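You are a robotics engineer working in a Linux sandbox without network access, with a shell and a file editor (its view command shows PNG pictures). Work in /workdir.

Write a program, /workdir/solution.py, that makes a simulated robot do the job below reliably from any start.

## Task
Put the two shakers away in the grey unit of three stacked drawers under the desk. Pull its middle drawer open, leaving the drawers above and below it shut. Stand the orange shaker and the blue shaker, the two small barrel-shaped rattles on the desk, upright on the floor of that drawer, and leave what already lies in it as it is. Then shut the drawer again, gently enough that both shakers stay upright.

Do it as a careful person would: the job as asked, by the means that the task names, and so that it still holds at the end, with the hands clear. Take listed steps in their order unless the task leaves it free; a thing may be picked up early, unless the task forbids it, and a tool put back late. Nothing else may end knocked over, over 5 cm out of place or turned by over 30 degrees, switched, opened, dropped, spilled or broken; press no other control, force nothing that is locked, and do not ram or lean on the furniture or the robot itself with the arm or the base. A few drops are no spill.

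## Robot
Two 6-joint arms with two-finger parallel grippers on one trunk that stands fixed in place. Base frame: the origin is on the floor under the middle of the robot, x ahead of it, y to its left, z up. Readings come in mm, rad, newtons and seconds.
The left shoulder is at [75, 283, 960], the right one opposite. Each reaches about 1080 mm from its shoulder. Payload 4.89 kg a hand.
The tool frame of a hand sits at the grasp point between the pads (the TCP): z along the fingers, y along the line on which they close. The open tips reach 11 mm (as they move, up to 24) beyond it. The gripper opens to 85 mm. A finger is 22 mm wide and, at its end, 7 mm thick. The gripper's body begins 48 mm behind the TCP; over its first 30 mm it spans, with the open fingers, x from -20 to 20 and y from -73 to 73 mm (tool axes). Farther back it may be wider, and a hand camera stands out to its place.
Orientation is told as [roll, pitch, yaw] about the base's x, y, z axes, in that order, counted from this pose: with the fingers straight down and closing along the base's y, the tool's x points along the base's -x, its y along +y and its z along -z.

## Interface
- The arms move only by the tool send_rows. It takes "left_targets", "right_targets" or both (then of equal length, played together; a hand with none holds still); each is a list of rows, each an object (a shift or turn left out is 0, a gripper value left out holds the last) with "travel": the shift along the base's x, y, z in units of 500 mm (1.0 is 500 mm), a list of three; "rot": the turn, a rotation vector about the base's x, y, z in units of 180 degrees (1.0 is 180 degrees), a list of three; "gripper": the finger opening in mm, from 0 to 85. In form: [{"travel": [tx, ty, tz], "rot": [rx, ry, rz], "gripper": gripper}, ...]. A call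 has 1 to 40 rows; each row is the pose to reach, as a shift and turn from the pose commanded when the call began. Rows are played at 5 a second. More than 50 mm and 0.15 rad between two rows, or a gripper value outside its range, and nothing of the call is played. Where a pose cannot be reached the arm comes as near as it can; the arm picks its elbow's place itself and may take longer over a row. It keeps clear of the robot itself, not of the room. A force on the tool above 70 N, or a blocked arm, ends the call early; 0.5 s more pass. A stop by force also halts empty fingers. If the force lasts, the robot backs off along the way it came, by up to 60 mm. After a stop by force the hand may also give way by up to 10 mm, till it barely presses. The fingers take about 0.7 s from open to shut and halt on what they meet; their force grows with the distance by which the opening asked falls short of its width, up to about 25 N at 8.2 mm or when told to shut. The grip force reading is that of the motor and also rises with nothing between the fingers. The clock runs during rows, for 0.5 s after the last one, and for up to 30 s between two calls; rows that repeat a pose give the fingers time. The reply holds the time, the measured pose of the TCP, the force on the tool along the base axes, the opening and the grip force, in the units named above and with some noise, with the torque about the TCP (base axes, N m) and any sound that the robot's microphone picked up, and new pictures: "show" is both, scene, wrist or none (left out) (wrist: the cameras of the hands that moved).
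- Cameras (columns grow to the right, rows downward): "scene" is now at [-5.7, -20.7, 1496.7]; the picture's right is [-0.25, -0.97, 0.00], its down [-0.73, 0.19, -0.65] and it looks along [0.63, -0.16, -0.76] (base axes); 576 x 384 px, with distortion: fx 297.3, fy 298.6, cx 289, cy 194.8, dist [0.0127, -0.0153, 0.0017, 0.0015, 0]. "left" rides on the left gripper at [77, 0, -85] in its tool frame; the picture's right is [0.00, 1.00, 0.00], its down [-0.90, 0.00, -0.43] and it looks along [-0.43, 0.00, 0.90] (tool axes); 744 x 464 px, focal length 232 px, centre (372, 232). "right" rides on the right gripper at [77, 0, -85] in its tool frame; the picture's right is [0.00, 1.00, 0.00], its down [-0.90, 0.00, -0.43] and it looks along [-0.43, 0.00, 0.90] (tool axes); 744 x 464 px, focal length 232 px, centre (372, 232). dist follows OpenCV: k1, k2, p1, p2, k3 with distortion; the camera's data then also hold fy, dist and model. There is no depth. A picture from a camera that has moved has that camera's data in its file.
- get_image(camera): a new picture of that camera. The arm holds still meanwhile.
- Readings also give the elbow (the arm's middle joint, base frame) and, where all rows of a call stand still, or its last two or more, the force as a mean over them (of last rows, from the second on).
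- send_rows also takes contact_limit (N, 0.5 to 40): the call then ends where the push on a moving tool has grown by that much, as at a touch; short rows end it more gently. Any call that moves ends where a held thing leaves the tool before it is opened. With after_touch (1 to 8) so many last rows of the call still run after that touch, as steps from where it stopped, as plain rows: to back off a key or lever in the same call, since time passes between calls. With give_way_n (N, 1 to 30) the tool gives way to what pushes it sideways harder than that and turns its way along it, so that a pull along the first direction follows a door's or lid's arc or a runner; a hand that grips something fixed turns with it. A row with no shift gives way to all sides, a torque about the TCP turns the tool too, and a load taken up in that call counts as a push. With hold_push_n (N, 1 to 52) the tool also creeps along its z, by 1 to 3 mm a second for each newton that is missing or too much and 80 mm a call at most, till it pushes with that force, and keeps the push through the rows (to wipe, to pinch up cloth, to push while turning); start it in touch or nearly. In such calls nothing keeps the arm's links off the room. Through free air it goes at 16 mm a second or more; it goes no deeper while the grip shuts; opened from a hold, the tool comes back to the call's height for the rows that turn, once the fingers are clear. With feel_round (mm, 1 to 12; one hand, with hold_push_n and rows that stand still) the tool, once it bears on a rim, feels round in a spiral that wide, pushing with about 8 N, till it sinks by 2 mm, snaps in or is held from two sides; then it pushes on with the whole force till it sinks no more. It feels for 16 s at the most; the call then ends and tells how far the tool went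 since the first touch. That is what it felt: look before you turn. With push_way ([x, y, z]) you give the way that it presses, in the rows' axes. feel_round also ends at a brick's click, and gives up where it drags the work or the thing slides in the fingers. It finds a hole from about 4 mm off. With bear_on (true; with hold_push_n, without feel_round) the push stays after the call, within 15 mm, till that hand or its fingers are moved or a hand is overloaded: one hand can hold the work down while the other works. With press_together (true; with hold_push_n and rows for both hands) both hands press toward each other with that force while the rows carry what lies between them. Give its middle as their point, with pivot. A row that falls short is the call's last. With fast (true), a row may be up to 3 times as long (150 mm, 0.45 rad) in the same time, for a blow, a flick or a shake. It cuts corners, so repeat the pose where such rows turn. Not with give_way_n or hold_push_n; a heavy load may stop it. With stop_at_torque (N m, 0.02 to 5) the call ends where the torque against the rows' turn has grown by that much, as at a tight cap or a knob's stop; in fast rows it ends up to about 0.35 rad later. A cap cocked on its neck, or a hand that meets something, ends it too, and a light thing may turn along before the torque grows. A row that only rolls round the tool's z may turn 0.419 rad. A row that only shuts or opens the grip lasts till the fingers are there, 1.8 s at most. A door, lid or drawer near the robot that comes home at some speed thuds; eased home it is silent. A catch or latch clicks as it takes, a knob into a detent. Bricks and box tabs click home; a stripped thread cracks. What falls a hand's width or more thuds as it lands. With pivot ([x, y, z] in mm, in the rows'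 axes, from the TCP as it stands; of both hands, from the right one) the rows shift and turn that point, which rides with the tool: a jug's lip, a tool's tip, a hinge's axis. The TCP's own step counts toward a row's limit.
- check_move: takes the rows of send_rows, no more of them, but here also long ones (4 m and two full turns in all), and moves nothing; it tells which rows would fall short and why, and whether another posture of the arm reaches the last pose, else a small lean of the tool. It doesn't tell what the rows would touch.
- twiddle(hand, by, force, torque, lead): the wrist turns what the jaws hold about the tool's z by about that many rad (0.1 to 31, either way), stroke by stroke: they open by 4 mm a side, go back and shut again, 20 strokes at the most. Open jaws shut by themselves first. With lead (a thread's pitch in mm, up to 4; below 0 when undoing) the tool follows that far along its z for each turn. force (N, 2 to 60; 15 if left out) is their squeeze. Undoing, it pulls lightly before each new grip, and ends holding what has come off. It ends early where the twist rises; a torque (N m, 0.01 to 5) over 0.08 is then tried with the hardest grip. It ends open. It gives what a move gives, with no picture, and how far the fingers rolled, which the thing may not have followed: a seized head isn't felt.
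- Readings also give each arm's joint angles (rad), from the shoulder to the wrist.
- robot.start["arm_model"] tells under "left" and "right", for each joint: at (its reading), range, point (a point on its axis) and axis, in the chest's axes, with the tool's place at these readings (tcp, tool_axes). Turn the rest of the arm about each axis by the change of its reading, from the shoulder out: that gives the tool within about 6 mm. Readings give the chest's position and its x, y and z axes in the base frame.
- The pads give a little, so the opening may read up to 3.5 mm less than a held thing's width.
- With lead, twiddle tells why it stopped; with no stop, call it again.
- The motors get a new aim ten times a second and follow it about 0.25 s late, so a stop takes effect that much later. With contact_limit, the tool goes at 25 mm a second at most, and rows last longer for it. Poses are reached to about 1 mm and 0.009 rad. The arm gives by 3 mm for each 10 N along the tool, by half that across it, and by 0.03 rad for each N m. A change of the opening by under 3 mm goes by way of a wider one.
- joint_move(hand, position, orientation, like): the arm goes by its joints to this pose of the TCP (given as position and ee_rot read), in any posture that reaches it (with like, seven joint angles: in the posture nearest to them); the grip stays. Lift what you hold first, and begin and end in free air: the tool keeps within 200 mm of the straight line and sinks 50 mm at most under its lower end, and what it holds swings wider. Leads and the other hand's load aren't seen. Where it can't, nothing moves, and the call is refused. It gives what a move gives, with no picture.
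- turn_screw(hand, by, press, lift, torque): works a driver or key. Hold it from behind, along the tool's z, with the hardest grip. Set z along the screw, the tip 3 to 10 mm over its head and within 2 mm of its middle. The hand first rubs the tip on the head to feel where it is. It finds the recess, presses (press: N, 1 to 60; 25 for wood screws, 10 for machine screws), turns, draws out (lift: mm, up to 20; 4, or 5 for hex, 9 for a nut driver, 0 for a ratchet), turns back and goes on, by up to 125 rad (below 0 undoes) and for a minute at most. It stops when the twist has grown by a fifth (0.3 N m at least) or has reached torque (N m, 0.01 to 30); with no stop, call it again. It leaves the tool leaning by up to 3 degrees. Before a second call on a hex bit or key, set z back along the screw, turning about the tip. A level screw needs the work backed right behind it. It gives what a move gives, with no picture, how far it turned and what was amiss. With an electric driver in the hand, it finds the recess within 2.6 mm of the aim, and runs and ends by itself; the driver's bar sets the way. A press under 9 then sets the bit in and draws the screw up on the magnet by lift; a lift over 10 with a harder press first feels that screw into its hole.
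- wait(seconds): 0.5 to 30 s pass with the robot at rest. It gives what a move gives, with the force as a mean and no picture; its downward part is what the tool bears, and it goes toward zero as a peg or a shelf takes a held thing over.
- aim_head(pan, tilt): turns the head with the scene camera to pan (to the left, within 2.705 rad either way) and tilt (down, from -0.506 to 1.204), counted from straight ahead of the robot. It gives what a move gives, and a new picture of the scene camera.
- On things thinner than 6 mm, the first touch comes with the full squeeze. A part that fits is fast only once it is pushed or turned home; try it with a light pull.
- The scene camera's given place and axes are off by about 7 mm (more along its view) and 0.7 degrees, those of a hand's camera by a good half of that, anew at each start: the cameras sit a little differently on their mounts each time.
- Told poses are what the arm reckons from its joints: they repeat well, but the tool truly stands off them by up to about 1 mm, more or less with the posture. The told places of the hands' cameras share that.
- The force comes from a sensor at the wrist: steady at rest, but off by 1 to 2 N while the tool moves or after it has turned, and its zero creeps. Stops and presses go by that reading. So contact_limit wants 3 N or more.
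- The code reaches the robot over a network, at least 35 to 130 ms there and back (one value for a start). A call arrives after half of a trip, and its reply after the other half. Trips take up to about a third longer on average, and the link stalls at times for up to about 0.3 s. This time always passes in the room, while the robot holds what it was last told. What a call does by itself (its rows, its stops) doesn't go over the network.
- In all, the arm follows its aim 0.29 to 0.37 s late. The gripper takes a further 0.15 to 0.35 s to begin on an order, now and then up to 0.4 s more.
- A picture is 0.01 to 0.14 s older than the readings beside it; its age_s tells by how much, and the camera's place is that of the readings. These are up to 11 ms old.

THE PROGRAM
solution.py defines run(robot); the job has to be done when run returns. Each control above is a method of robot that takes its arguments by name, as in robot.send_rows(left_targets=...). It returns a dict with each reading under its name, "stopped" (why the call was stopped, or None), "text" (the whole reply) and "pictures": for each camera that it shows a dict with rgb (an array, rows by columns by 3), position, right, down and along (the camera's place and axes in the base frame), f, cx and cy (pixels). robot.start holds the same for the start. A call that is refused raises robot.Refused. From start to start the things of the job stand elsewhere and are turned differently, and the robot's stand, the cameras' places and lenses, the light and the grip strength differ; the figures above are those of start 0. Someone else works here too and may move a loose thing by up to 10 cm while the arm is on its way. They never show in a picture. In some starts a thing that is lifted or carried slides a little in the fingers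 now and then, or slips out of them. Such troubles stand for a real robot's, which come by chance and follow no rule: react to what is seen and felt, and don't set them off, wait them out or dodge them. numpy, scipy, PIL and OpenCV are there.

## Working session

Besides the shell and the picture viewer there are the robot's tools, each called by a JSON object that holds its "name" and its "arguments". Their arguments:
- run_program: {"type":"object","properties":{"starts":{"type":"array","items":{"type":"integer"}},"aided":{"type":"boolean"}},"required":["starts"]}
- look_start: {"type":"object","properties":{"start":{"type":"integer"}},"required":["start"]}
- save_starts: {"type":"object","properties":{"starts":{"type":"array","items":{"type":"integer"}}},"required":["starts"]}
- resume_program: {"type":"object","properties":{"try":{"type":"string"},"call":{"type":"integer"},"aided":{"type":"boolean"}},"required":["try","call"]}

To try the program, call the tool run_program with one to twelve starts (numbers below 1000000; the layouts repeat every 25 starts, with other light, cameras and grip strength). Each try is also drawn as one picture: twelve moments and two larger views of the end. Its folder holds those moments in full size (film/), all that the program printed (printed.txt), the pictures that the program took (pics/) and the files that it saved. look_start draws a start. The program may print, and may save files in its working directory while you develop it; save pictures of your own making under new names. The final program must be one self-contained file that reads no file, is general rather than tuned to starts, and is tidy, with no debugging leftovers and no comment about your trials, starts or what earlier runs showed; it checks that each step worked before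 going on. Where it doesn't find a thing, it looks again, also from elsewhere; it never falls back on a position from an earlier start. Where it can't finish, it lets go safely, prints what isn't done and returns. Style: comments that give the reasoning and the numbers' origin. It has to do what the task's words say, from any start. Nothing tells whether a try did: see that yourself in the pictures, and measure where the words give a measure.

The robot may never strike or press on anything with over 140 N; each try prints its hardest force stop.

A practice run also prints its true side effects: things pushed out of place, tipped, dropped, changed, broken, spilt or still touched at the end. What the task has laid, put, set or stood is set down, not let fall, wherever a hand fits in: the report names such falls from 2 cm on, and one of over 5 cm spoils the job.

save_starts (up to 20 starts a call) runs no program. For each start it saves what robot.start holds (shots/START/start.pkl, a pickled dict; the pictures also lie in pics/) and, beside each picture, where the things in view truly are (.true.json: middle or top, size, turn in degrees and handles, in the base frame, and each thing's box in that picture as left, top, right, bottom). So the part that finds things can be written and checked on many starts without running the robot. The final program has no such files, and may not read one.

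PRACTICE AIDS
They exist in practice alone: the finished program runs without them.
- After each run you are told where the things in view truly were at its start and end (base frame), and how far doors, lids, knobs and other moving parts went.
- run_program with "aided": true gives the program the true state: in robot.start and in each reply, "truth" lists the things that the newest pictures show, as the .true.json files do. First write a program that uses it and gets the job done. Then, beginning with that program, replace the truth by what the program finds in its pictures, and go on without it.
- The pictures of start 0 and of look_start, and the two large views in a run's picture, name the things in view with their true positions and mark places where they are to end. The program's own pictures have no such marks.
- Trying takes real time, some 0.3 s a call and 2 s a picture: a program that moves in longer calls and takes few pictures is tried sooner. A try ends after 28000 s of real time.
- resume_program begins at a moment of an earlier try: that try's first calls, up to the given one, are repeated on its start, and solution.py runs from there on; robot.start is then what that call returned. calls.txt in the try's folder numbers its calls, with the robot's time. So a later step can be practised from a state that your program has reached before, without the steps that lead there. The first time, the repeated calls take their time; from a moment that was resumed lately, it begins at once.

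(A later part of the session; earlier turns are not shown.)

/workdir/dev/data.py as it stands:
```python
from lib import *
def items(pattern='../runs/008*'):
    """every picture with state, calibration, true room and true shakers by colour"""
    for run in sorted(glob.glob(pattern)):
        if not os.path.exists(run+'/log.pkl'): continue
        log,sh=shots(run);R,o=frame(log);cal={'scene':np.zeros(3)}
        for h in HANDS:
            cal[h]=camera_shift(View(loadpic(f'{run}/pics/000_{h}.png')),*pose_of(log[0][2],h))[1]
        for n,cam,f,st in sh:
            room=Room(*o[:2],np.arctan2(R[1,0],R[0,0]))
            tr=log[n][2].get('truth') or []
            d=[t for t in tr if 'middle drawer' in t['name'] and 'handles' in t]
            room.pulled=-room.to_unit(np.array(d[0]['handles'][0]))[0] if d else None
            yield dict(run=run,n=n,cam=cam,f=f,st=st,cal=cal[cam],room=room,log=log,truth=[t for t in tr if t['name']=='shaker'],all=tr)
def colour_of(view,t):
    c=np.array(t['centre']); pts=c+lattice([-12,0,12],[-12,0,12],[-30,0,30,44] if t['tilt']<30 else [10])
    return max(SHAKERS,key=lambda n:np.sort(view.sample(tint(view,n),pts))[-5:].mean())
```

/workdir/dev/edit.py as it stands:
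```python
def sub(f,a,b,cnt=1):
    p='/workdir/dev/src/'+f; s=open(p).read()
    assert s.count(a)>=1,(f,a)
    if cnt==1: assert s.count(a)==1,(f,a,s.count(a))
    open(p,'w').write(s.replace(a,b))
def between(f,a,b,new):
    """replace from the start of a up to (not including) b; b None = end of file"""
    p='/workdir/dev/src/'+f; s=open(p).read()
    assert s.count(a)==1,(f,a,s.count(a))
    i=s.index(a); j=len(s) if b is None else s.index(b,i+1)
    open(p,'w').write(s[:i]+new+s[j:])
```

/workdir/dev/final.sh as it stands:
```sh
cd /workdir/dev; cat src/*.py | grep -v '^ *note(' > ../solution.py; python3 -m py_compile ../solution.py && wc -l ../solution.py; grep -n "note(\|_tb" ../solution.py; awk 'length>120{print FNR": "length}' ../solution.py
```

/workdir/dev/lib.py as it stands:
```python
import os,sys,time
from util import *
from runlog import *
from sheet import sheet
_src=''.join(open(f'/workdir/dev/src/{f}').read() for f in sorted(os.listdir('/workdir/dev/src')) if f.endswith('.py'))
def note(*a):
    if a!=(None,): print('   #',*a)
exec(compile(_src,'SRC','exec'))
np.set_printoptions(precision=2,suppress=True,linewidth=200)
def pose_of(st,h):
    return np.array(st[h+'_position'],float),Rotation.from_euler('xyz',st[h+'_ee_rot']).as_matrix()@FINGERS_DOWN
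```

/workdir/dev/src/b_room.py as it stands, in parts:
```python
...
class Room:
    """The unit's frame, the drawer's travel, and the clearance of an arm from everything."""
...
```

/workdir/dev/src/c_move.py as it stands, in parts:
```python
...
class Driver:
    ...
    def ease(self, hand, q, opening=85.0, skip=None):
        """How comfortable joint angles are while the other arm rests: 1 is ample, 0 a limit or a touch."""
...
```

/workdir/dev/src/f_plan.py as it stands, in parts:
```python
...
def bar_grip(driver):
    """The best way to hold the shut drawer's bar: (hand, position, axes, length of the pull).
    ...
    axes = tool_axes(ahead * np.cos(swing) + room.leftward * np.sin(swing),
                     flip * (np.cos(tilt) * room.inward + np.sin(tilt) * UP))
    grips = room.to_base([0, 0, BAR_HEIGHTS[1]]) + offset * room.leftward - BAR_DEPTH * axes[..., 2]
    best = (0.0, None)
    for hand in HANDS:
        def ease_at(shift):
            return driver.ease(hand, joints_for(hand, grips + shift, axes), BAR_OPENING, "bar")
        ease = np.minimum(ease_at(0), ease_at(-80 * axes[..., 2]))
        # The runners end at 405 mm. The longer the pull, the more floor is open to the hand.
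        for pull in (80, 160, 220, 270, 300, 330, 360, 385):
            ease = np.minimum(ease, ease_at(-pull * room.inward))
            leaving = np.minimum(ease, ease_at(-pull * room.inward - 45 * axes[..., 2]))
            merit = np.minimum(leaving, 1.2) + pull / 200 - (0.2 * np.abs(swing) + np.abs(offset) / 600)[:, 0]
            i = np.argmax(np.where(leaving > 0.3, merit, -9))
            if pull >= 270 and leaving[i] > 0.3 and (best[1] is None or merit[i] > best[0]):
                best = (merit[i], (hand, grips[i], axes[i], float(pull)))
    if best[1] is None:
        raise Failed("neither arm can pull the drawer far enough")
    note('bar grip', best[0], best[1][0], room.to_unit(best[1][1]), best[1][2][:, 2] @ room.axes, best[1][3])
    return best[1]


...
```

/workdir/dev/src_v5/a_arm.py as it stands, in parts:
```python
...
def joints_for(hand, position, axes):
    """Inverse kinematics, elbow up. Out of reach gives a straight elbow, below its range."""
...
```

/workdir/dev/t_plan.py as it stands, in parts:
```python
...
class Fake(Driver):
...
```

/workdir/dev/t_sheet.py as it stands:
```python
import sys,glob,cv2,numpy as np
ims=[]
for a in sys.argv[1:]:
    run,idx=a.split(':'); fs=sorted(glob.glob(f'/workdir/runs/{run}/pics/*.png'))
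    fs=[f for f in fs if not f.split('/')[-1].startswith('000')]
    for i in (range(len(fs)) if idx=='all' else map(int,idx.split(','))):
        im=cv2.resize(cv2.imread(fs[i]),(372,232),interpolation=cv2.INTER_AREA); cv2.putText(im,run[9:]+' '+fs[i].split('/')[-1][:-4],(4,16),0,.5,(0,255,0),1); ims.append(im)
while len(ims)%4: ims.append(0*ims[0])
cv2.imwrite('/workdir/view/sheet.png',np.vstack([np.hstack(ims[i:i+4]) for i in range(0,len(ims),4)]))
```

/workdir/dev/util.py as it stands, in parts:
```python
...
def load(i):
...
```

View /workdir/view/sheet.png

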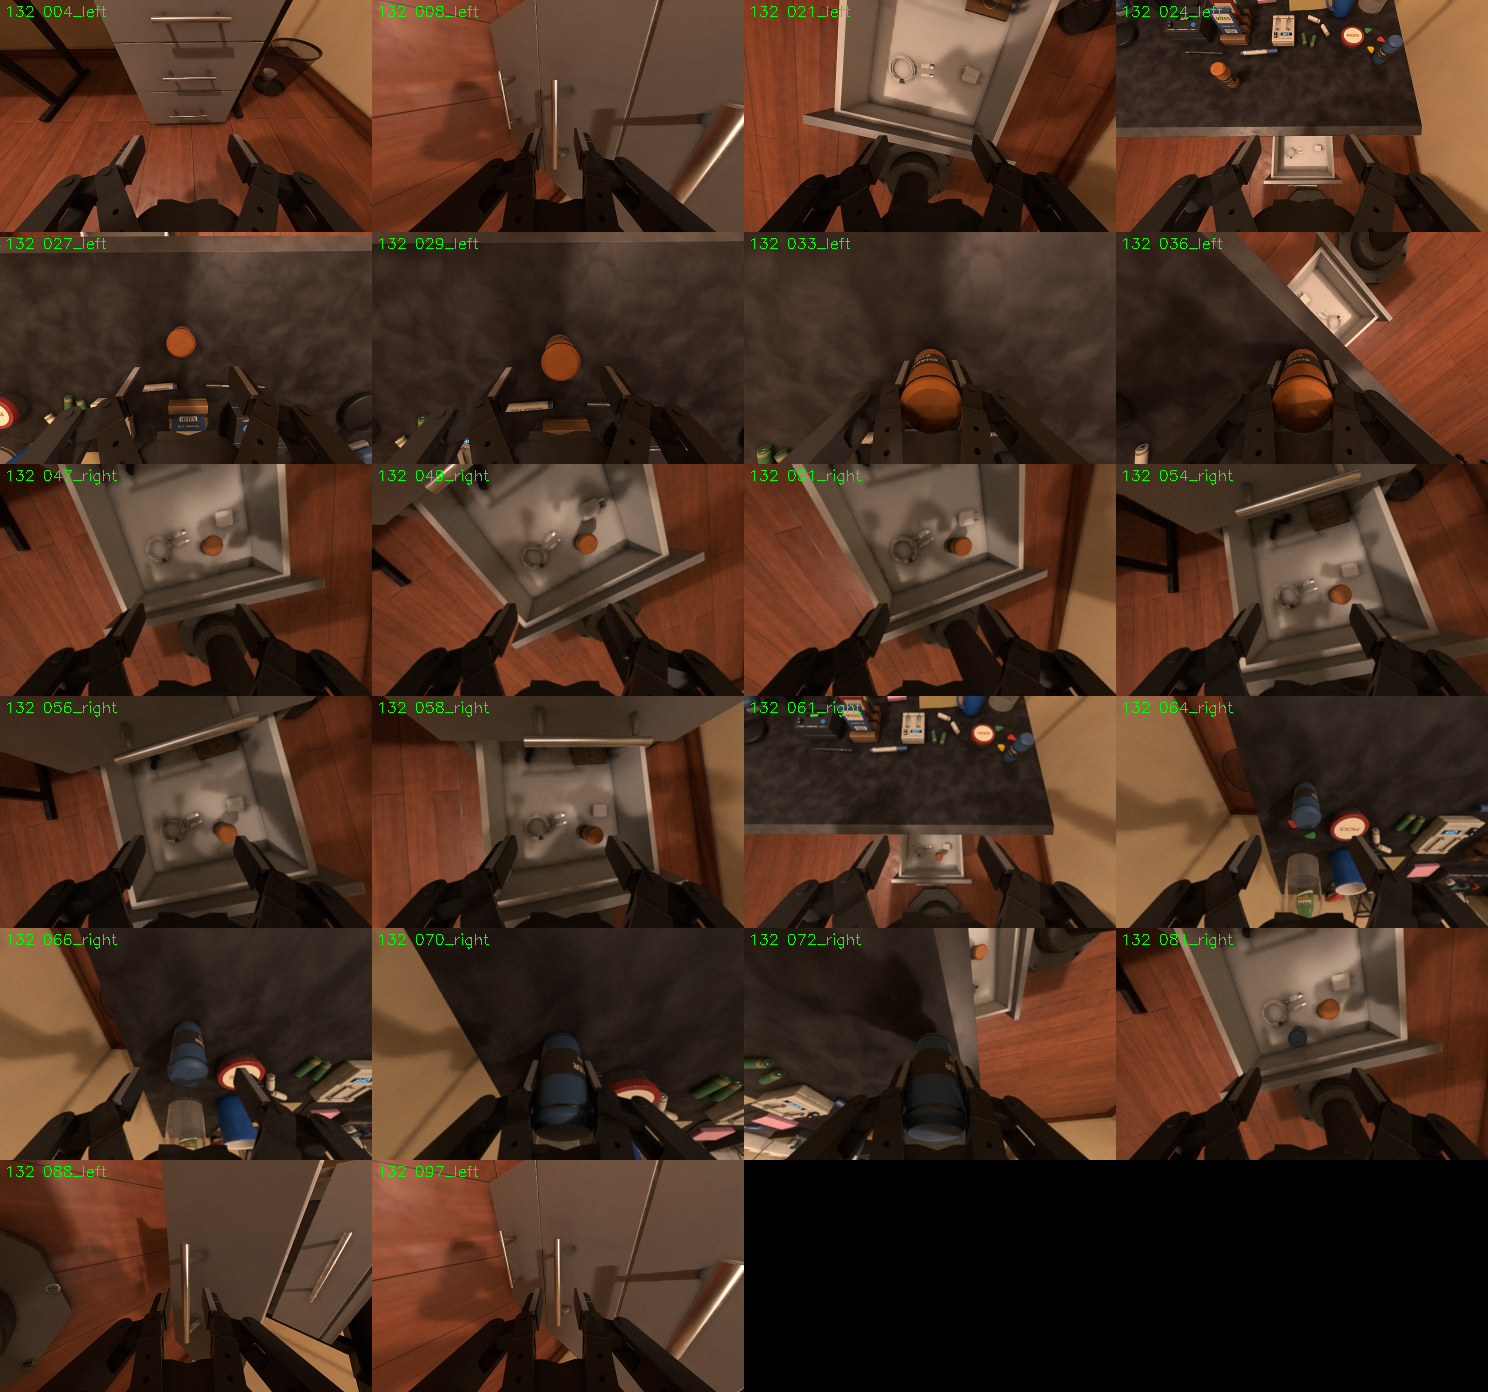

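View /workdir/runs/033_start134/film.png

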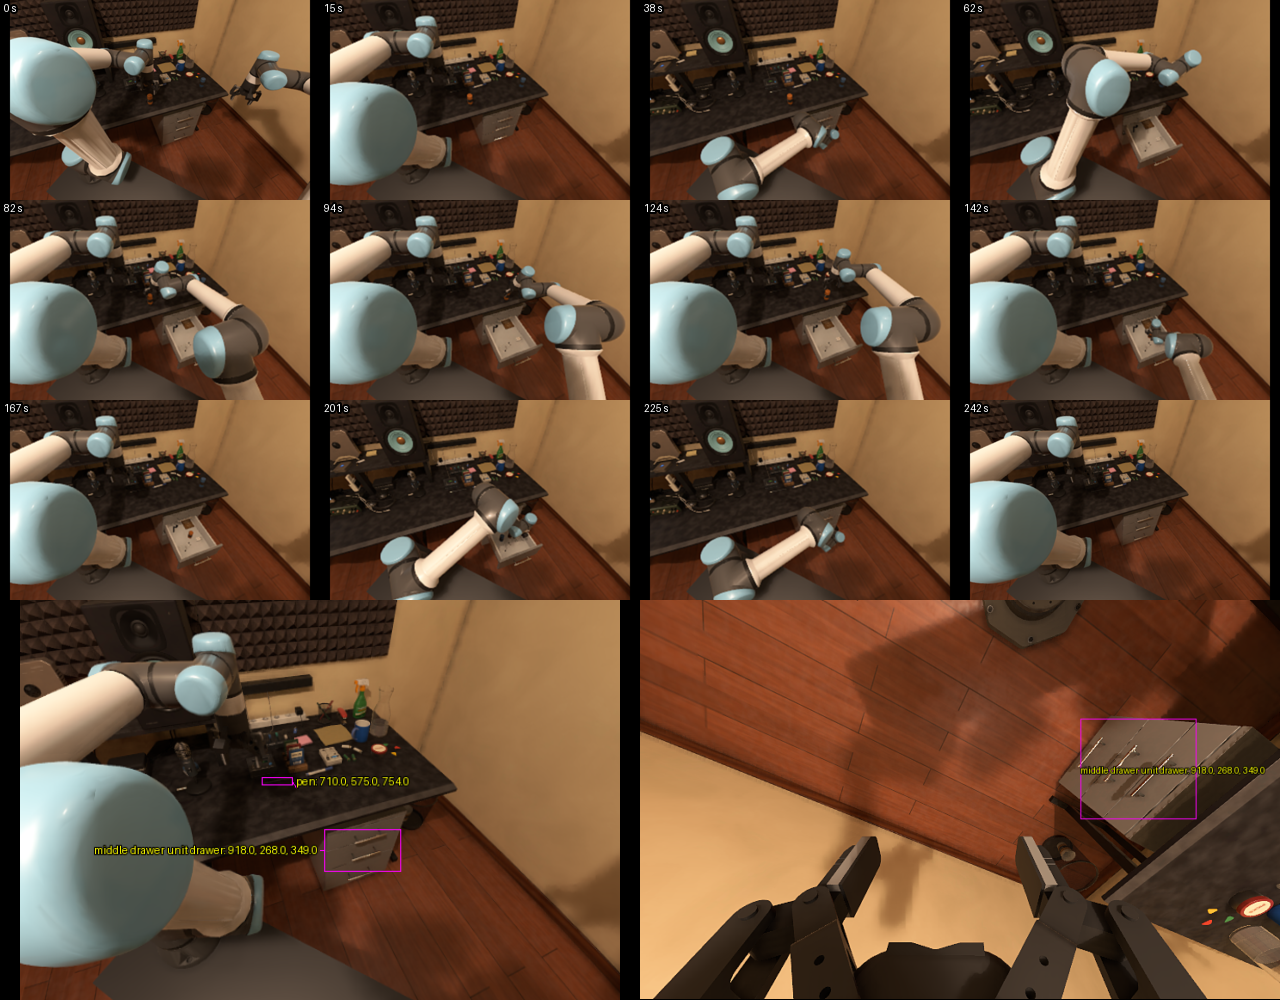

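```bash
cd /workdir/dev; cat > t_pull.py <<'EOF'
from t_plan import *
from collections import Counter
for i in (4,9,20):
  rng=np.random.default_rng(i); c=Counter()
  for seed in range(14):
    st=load(i);room=Room(*(st['o'][:2]+rng.normal(0,4,2)),np.arctan2(st['R'][1,0],st['R'][0,0])+rng.normal(0,.015));d=Fake(room)
    hand,shut,axes,pull=bar_grip(d); room.pulled=0
    e=[d.ease(hand,joints_for(hand,shut-p*room.inward-b*axes[:,2],axes)[None],34.,'bar')[0] for p,b in ((0,0),(pull,0),(pull,45))]
    print(i,pull,np.round(e,2),end=' | ')
  print()
EOF
timeout 500 python3 t_pull.py; python3 - <<'EOF'
import sys; sys.argv=['']
from data import *
for i in range(25):
    st=load(i); print(i,st['o'][:2].round(),round(np.degrees(np.arctan2(st['R'][1,0],st['R'][0,0]))),end='; ')
EOF
```

```text
4 360.0 [0.61 0.69 1.11] | 4 330.0 [0.8  0.79 1.23] | 4 330.0 [0.81 0.94 0.87] | 4 360.0 [0.61 0.8  0.58] | 4 330.0 [0.81 1.04 1.01] | 4 300.0 [0.97 1.02 1.24] | 4 360.0 [0.61 0.73 0.88] | 4 360.0 [0.61 0.69 0.83] | 4 300.0 [0.97 0.98 1.26] | 4 330.0 [0.81 0.94 0.99] | 4 330.0 [0.81 0.97 0.89] | 4 330.0 [0.8  0.82 1.23] | 4 330.0 [0.81 1.07 0.87] | 4 360.0 [0.61 0.74 0.72] | 
9 360.0 [0.86 1.31 0.93] | 9 360.0 [0.95 1.04 0.96] | 9 360.0 [0.97 1.38 0.93] | 9 330.0 [0.97 1.48 1.24] | 9 360.0 [0.97 1.44 1.  ] | 9 360.0 [0.97 1.37 0.93] | 9 360.0 [0.97 1.37 0.93] | 9 360.0 [0.97 1.22 0.91] | 9 360.0 [0.97 1.35 0.9 ] | 9 360.0 [0.83 1.28 0.96] | 9 360.0 [0.86 1.12 0.95] | 9 330.0 [0.97 1.47 1.25] | 9 360.0 [0.97 1.37 0.93] | 9 360.0 [0.97 1.35 0.91] | 
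20 360.0 [0.92 1.32 0.88] | 20 360.0 [0.93 1.33 0.86] | 20 330.0 [1.02 1.01 0.99] | 20 360.0 [0.86 1.35 0.91] | 20 330.0 [1.02 1.01 0.99] | 20 360.0 [0.87 1.29 0.81] | 20 330.0 [0.97 1.44 1.22] | 20 360.0 [0.84 1.33 0.87] | 20 360.0 [0.95 1.3  0.82] | 20 330.0 [0.97 1.44 1.22] | 20 360.0 [0.84 1.3  0.83] | 20 330.0 [0.93 1.05 1.03] | 20 360.0 [0.91 1.29 0.81] | 20 330.0 [0.93 1.05 1.01] | 
0 [767.  45.] 45; 1 [696. 116.] 45; 2 [767.  45.] 45; 3 [696. 116.] 45; 4 [674.  40.] 0; 5 [724.  90.] 0; 6 [731.  81.] 45; 7 [674.  40.] 0; 8 [767.  45.] 45; 9 [766. 116.] 45; 10 [767.  45.] 45; 11 [802.  81.] 45; 12 [696. 116.] 45; 13 [731.  81.] 45; 14 [674.  40.] 0; 15 [731.  81.] 45; 16 [767.  45.] 45; 17 [731.  81.] 45; 18 [731. 151.] 45; 19 [767. 116.] 45; 20 [731. 152.] 45; 21 [731.  81.] 45; 22 [696. 116.] 45; 23 [696. 116.] 45; 24 [767. 116.] 45; 
```

```bash
cd /workdir/runs; for r in 026* 027* 030* 032*; do echo -n "${r#*start}:$(grep -o 'pulled \[ *-[0-9]*' $r/trace.txt | grep -o '[0-9]*$' | head -1):$(grep '# spots' $r/trace.txt | awk '{printf "%s,",$3}') "; done; echo; grep -h "transfer" 032_start{29,32,39}/trace.txt 030*/trace.txt | cut -c1-120
```

```text
100:385:130,87,62, 101:384:129,91,49, 102:385:129,92,44, 103:385:122,70,82,59, 104:331:65,18,17, 105:386:135,84,63, 106:384:130,83,58, 107:300:56,17,8, 108:384:132,98,65, 109:361:95,92,72,58, 110:386:131,85,50, 111:385:134,95,63, 112:385:121,89,67, 113:384:117,84,56, 114:332:64,62,17,14, 115:385:130,90,59, 116:384:137,91,65, 117:385:132,90,47, 118:330:61,16,14, 119:362:86,76,55, 120:330:56,14,12, 121:385:110,83,85,73,30, 122:384:134,95,63, 123:384:131,66,44, 14:: 4:: 1:384:129,90,66, 29:361:66,66,16, 32:332:64,17,15, 33:385:131,92,62, 38:385:124,131,86,56, 39:361:59,23,28, 
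   # transfer orange left 0.0 -1.3 -2.11 [-207.08  -52.    367.  ]
   # transfer orange left -12.0 -0.99 -2.63 [-95.08 -38.   367.  ]
   # transfer blue right 0.0 -1.29 -2.08 [-207.08  -52.    367.  ]
   # transfer orange left 0.0 -1.3 -2.22 [-178.03  -66.    367.  ]
   # transfer blue right -12.0 -0.97 -1.81 [-94.03 -38.   367.  ]
   # transfer orange left 0.0 -1.29 -2.08 [-207.2  -52.   367. ]
   # transfer orange left -12.0 -0.98 -2.46 [-221.2  -52.   367. ]
   # transfer blue right 0.0 -1.29 -1.71 [-137.2  -38.   367. ]
   # transfer blue right -12.0 -0.98 -2.27 [-95.2  60.  367. ]grep: 030_start14/trace.txt: No such file or directory
grep: 030_start14/trace.txt: No such file or directory
grep: 030_start4/trace.txt: No such file or directory
grep: 030_start4/trace.txt: No such file or directory
grep: 030*/trace.txt: No such file or directory
```

```bash
cd /workdir/dev; python3 - <<'EOF'
from edit import *
sub('f_plan.py','''        # The runners end at 405 mm. The longer the pull, the more floor is open to the hand.
        for pull in (80, 160, 220, 270, 300, 330, 360, 385):
''','''        # The runners end at 405 mm. The longer the pull, the more floor is open to the hand;
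        # below 330 mm that is hardly enough for two shakers beside what already lies there.
        for pull in (80, 160, 220, 270, 300, 330, 360, 385):
''')
sub('f_plan.py','''            merit = np.minimum(leaving, 1.2) + pull / 200 - (0.2 * np.abs(swing) + np.abs(offset) / 600)[:, 0]
''','''            merit = np.minimum(leaving, 1.2) + pull / 200 + min(pull, 330) / 100
            merit -= (0.2 * np.abs(swing) + np.abs(offset) / 600)[:, 0]
''')
EOF
timeout 500 python3 t_pull.py | head -1; python3 t_sheet.py 033_start134:6,7,12,13
```

```text
4 360.0 [0.61 0.69 1.11] | 4 330.0 [0.8  0.79 1.23] | 4 330.0 [0.81 0.94 0.87] | 4 360.0 [0.61 0.8  0.58] | 4 330.0 [0.81 1.04 1.01] | 4 330.0 [0.8  0.89 1.23] | 4 360.0 [0.61 0.73 0.88] | 4 360.0 [0.61 0.69 0.83] | 4 330.0 [0.8  0.88 1.32] | 4 330.0 [0.81 0.94 0.99] | 4 330.0 [0.81 0.97 0.89] | 4 330.0 [0.8  0.82 1.23] | 4 330.0 [0.81 1.07 0.87] | 4 360.0 [0.61 0.74 0.72] | 
```

View /workdir/view/sheet.png

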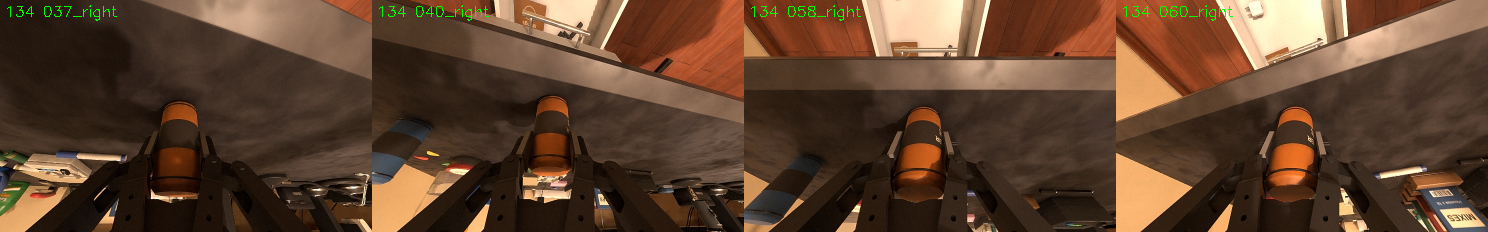

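```bash
cd /workdir/dev; sh final.sh; python3 t_unused.py; md5sum ../solution.py
```

```text
1650 ../solution.py
unused global {'_', '__init__', 'run'}
undefined {'trouble'}
5146399eaf625aa228d2946c23dfbc6b  ../solution.py
```

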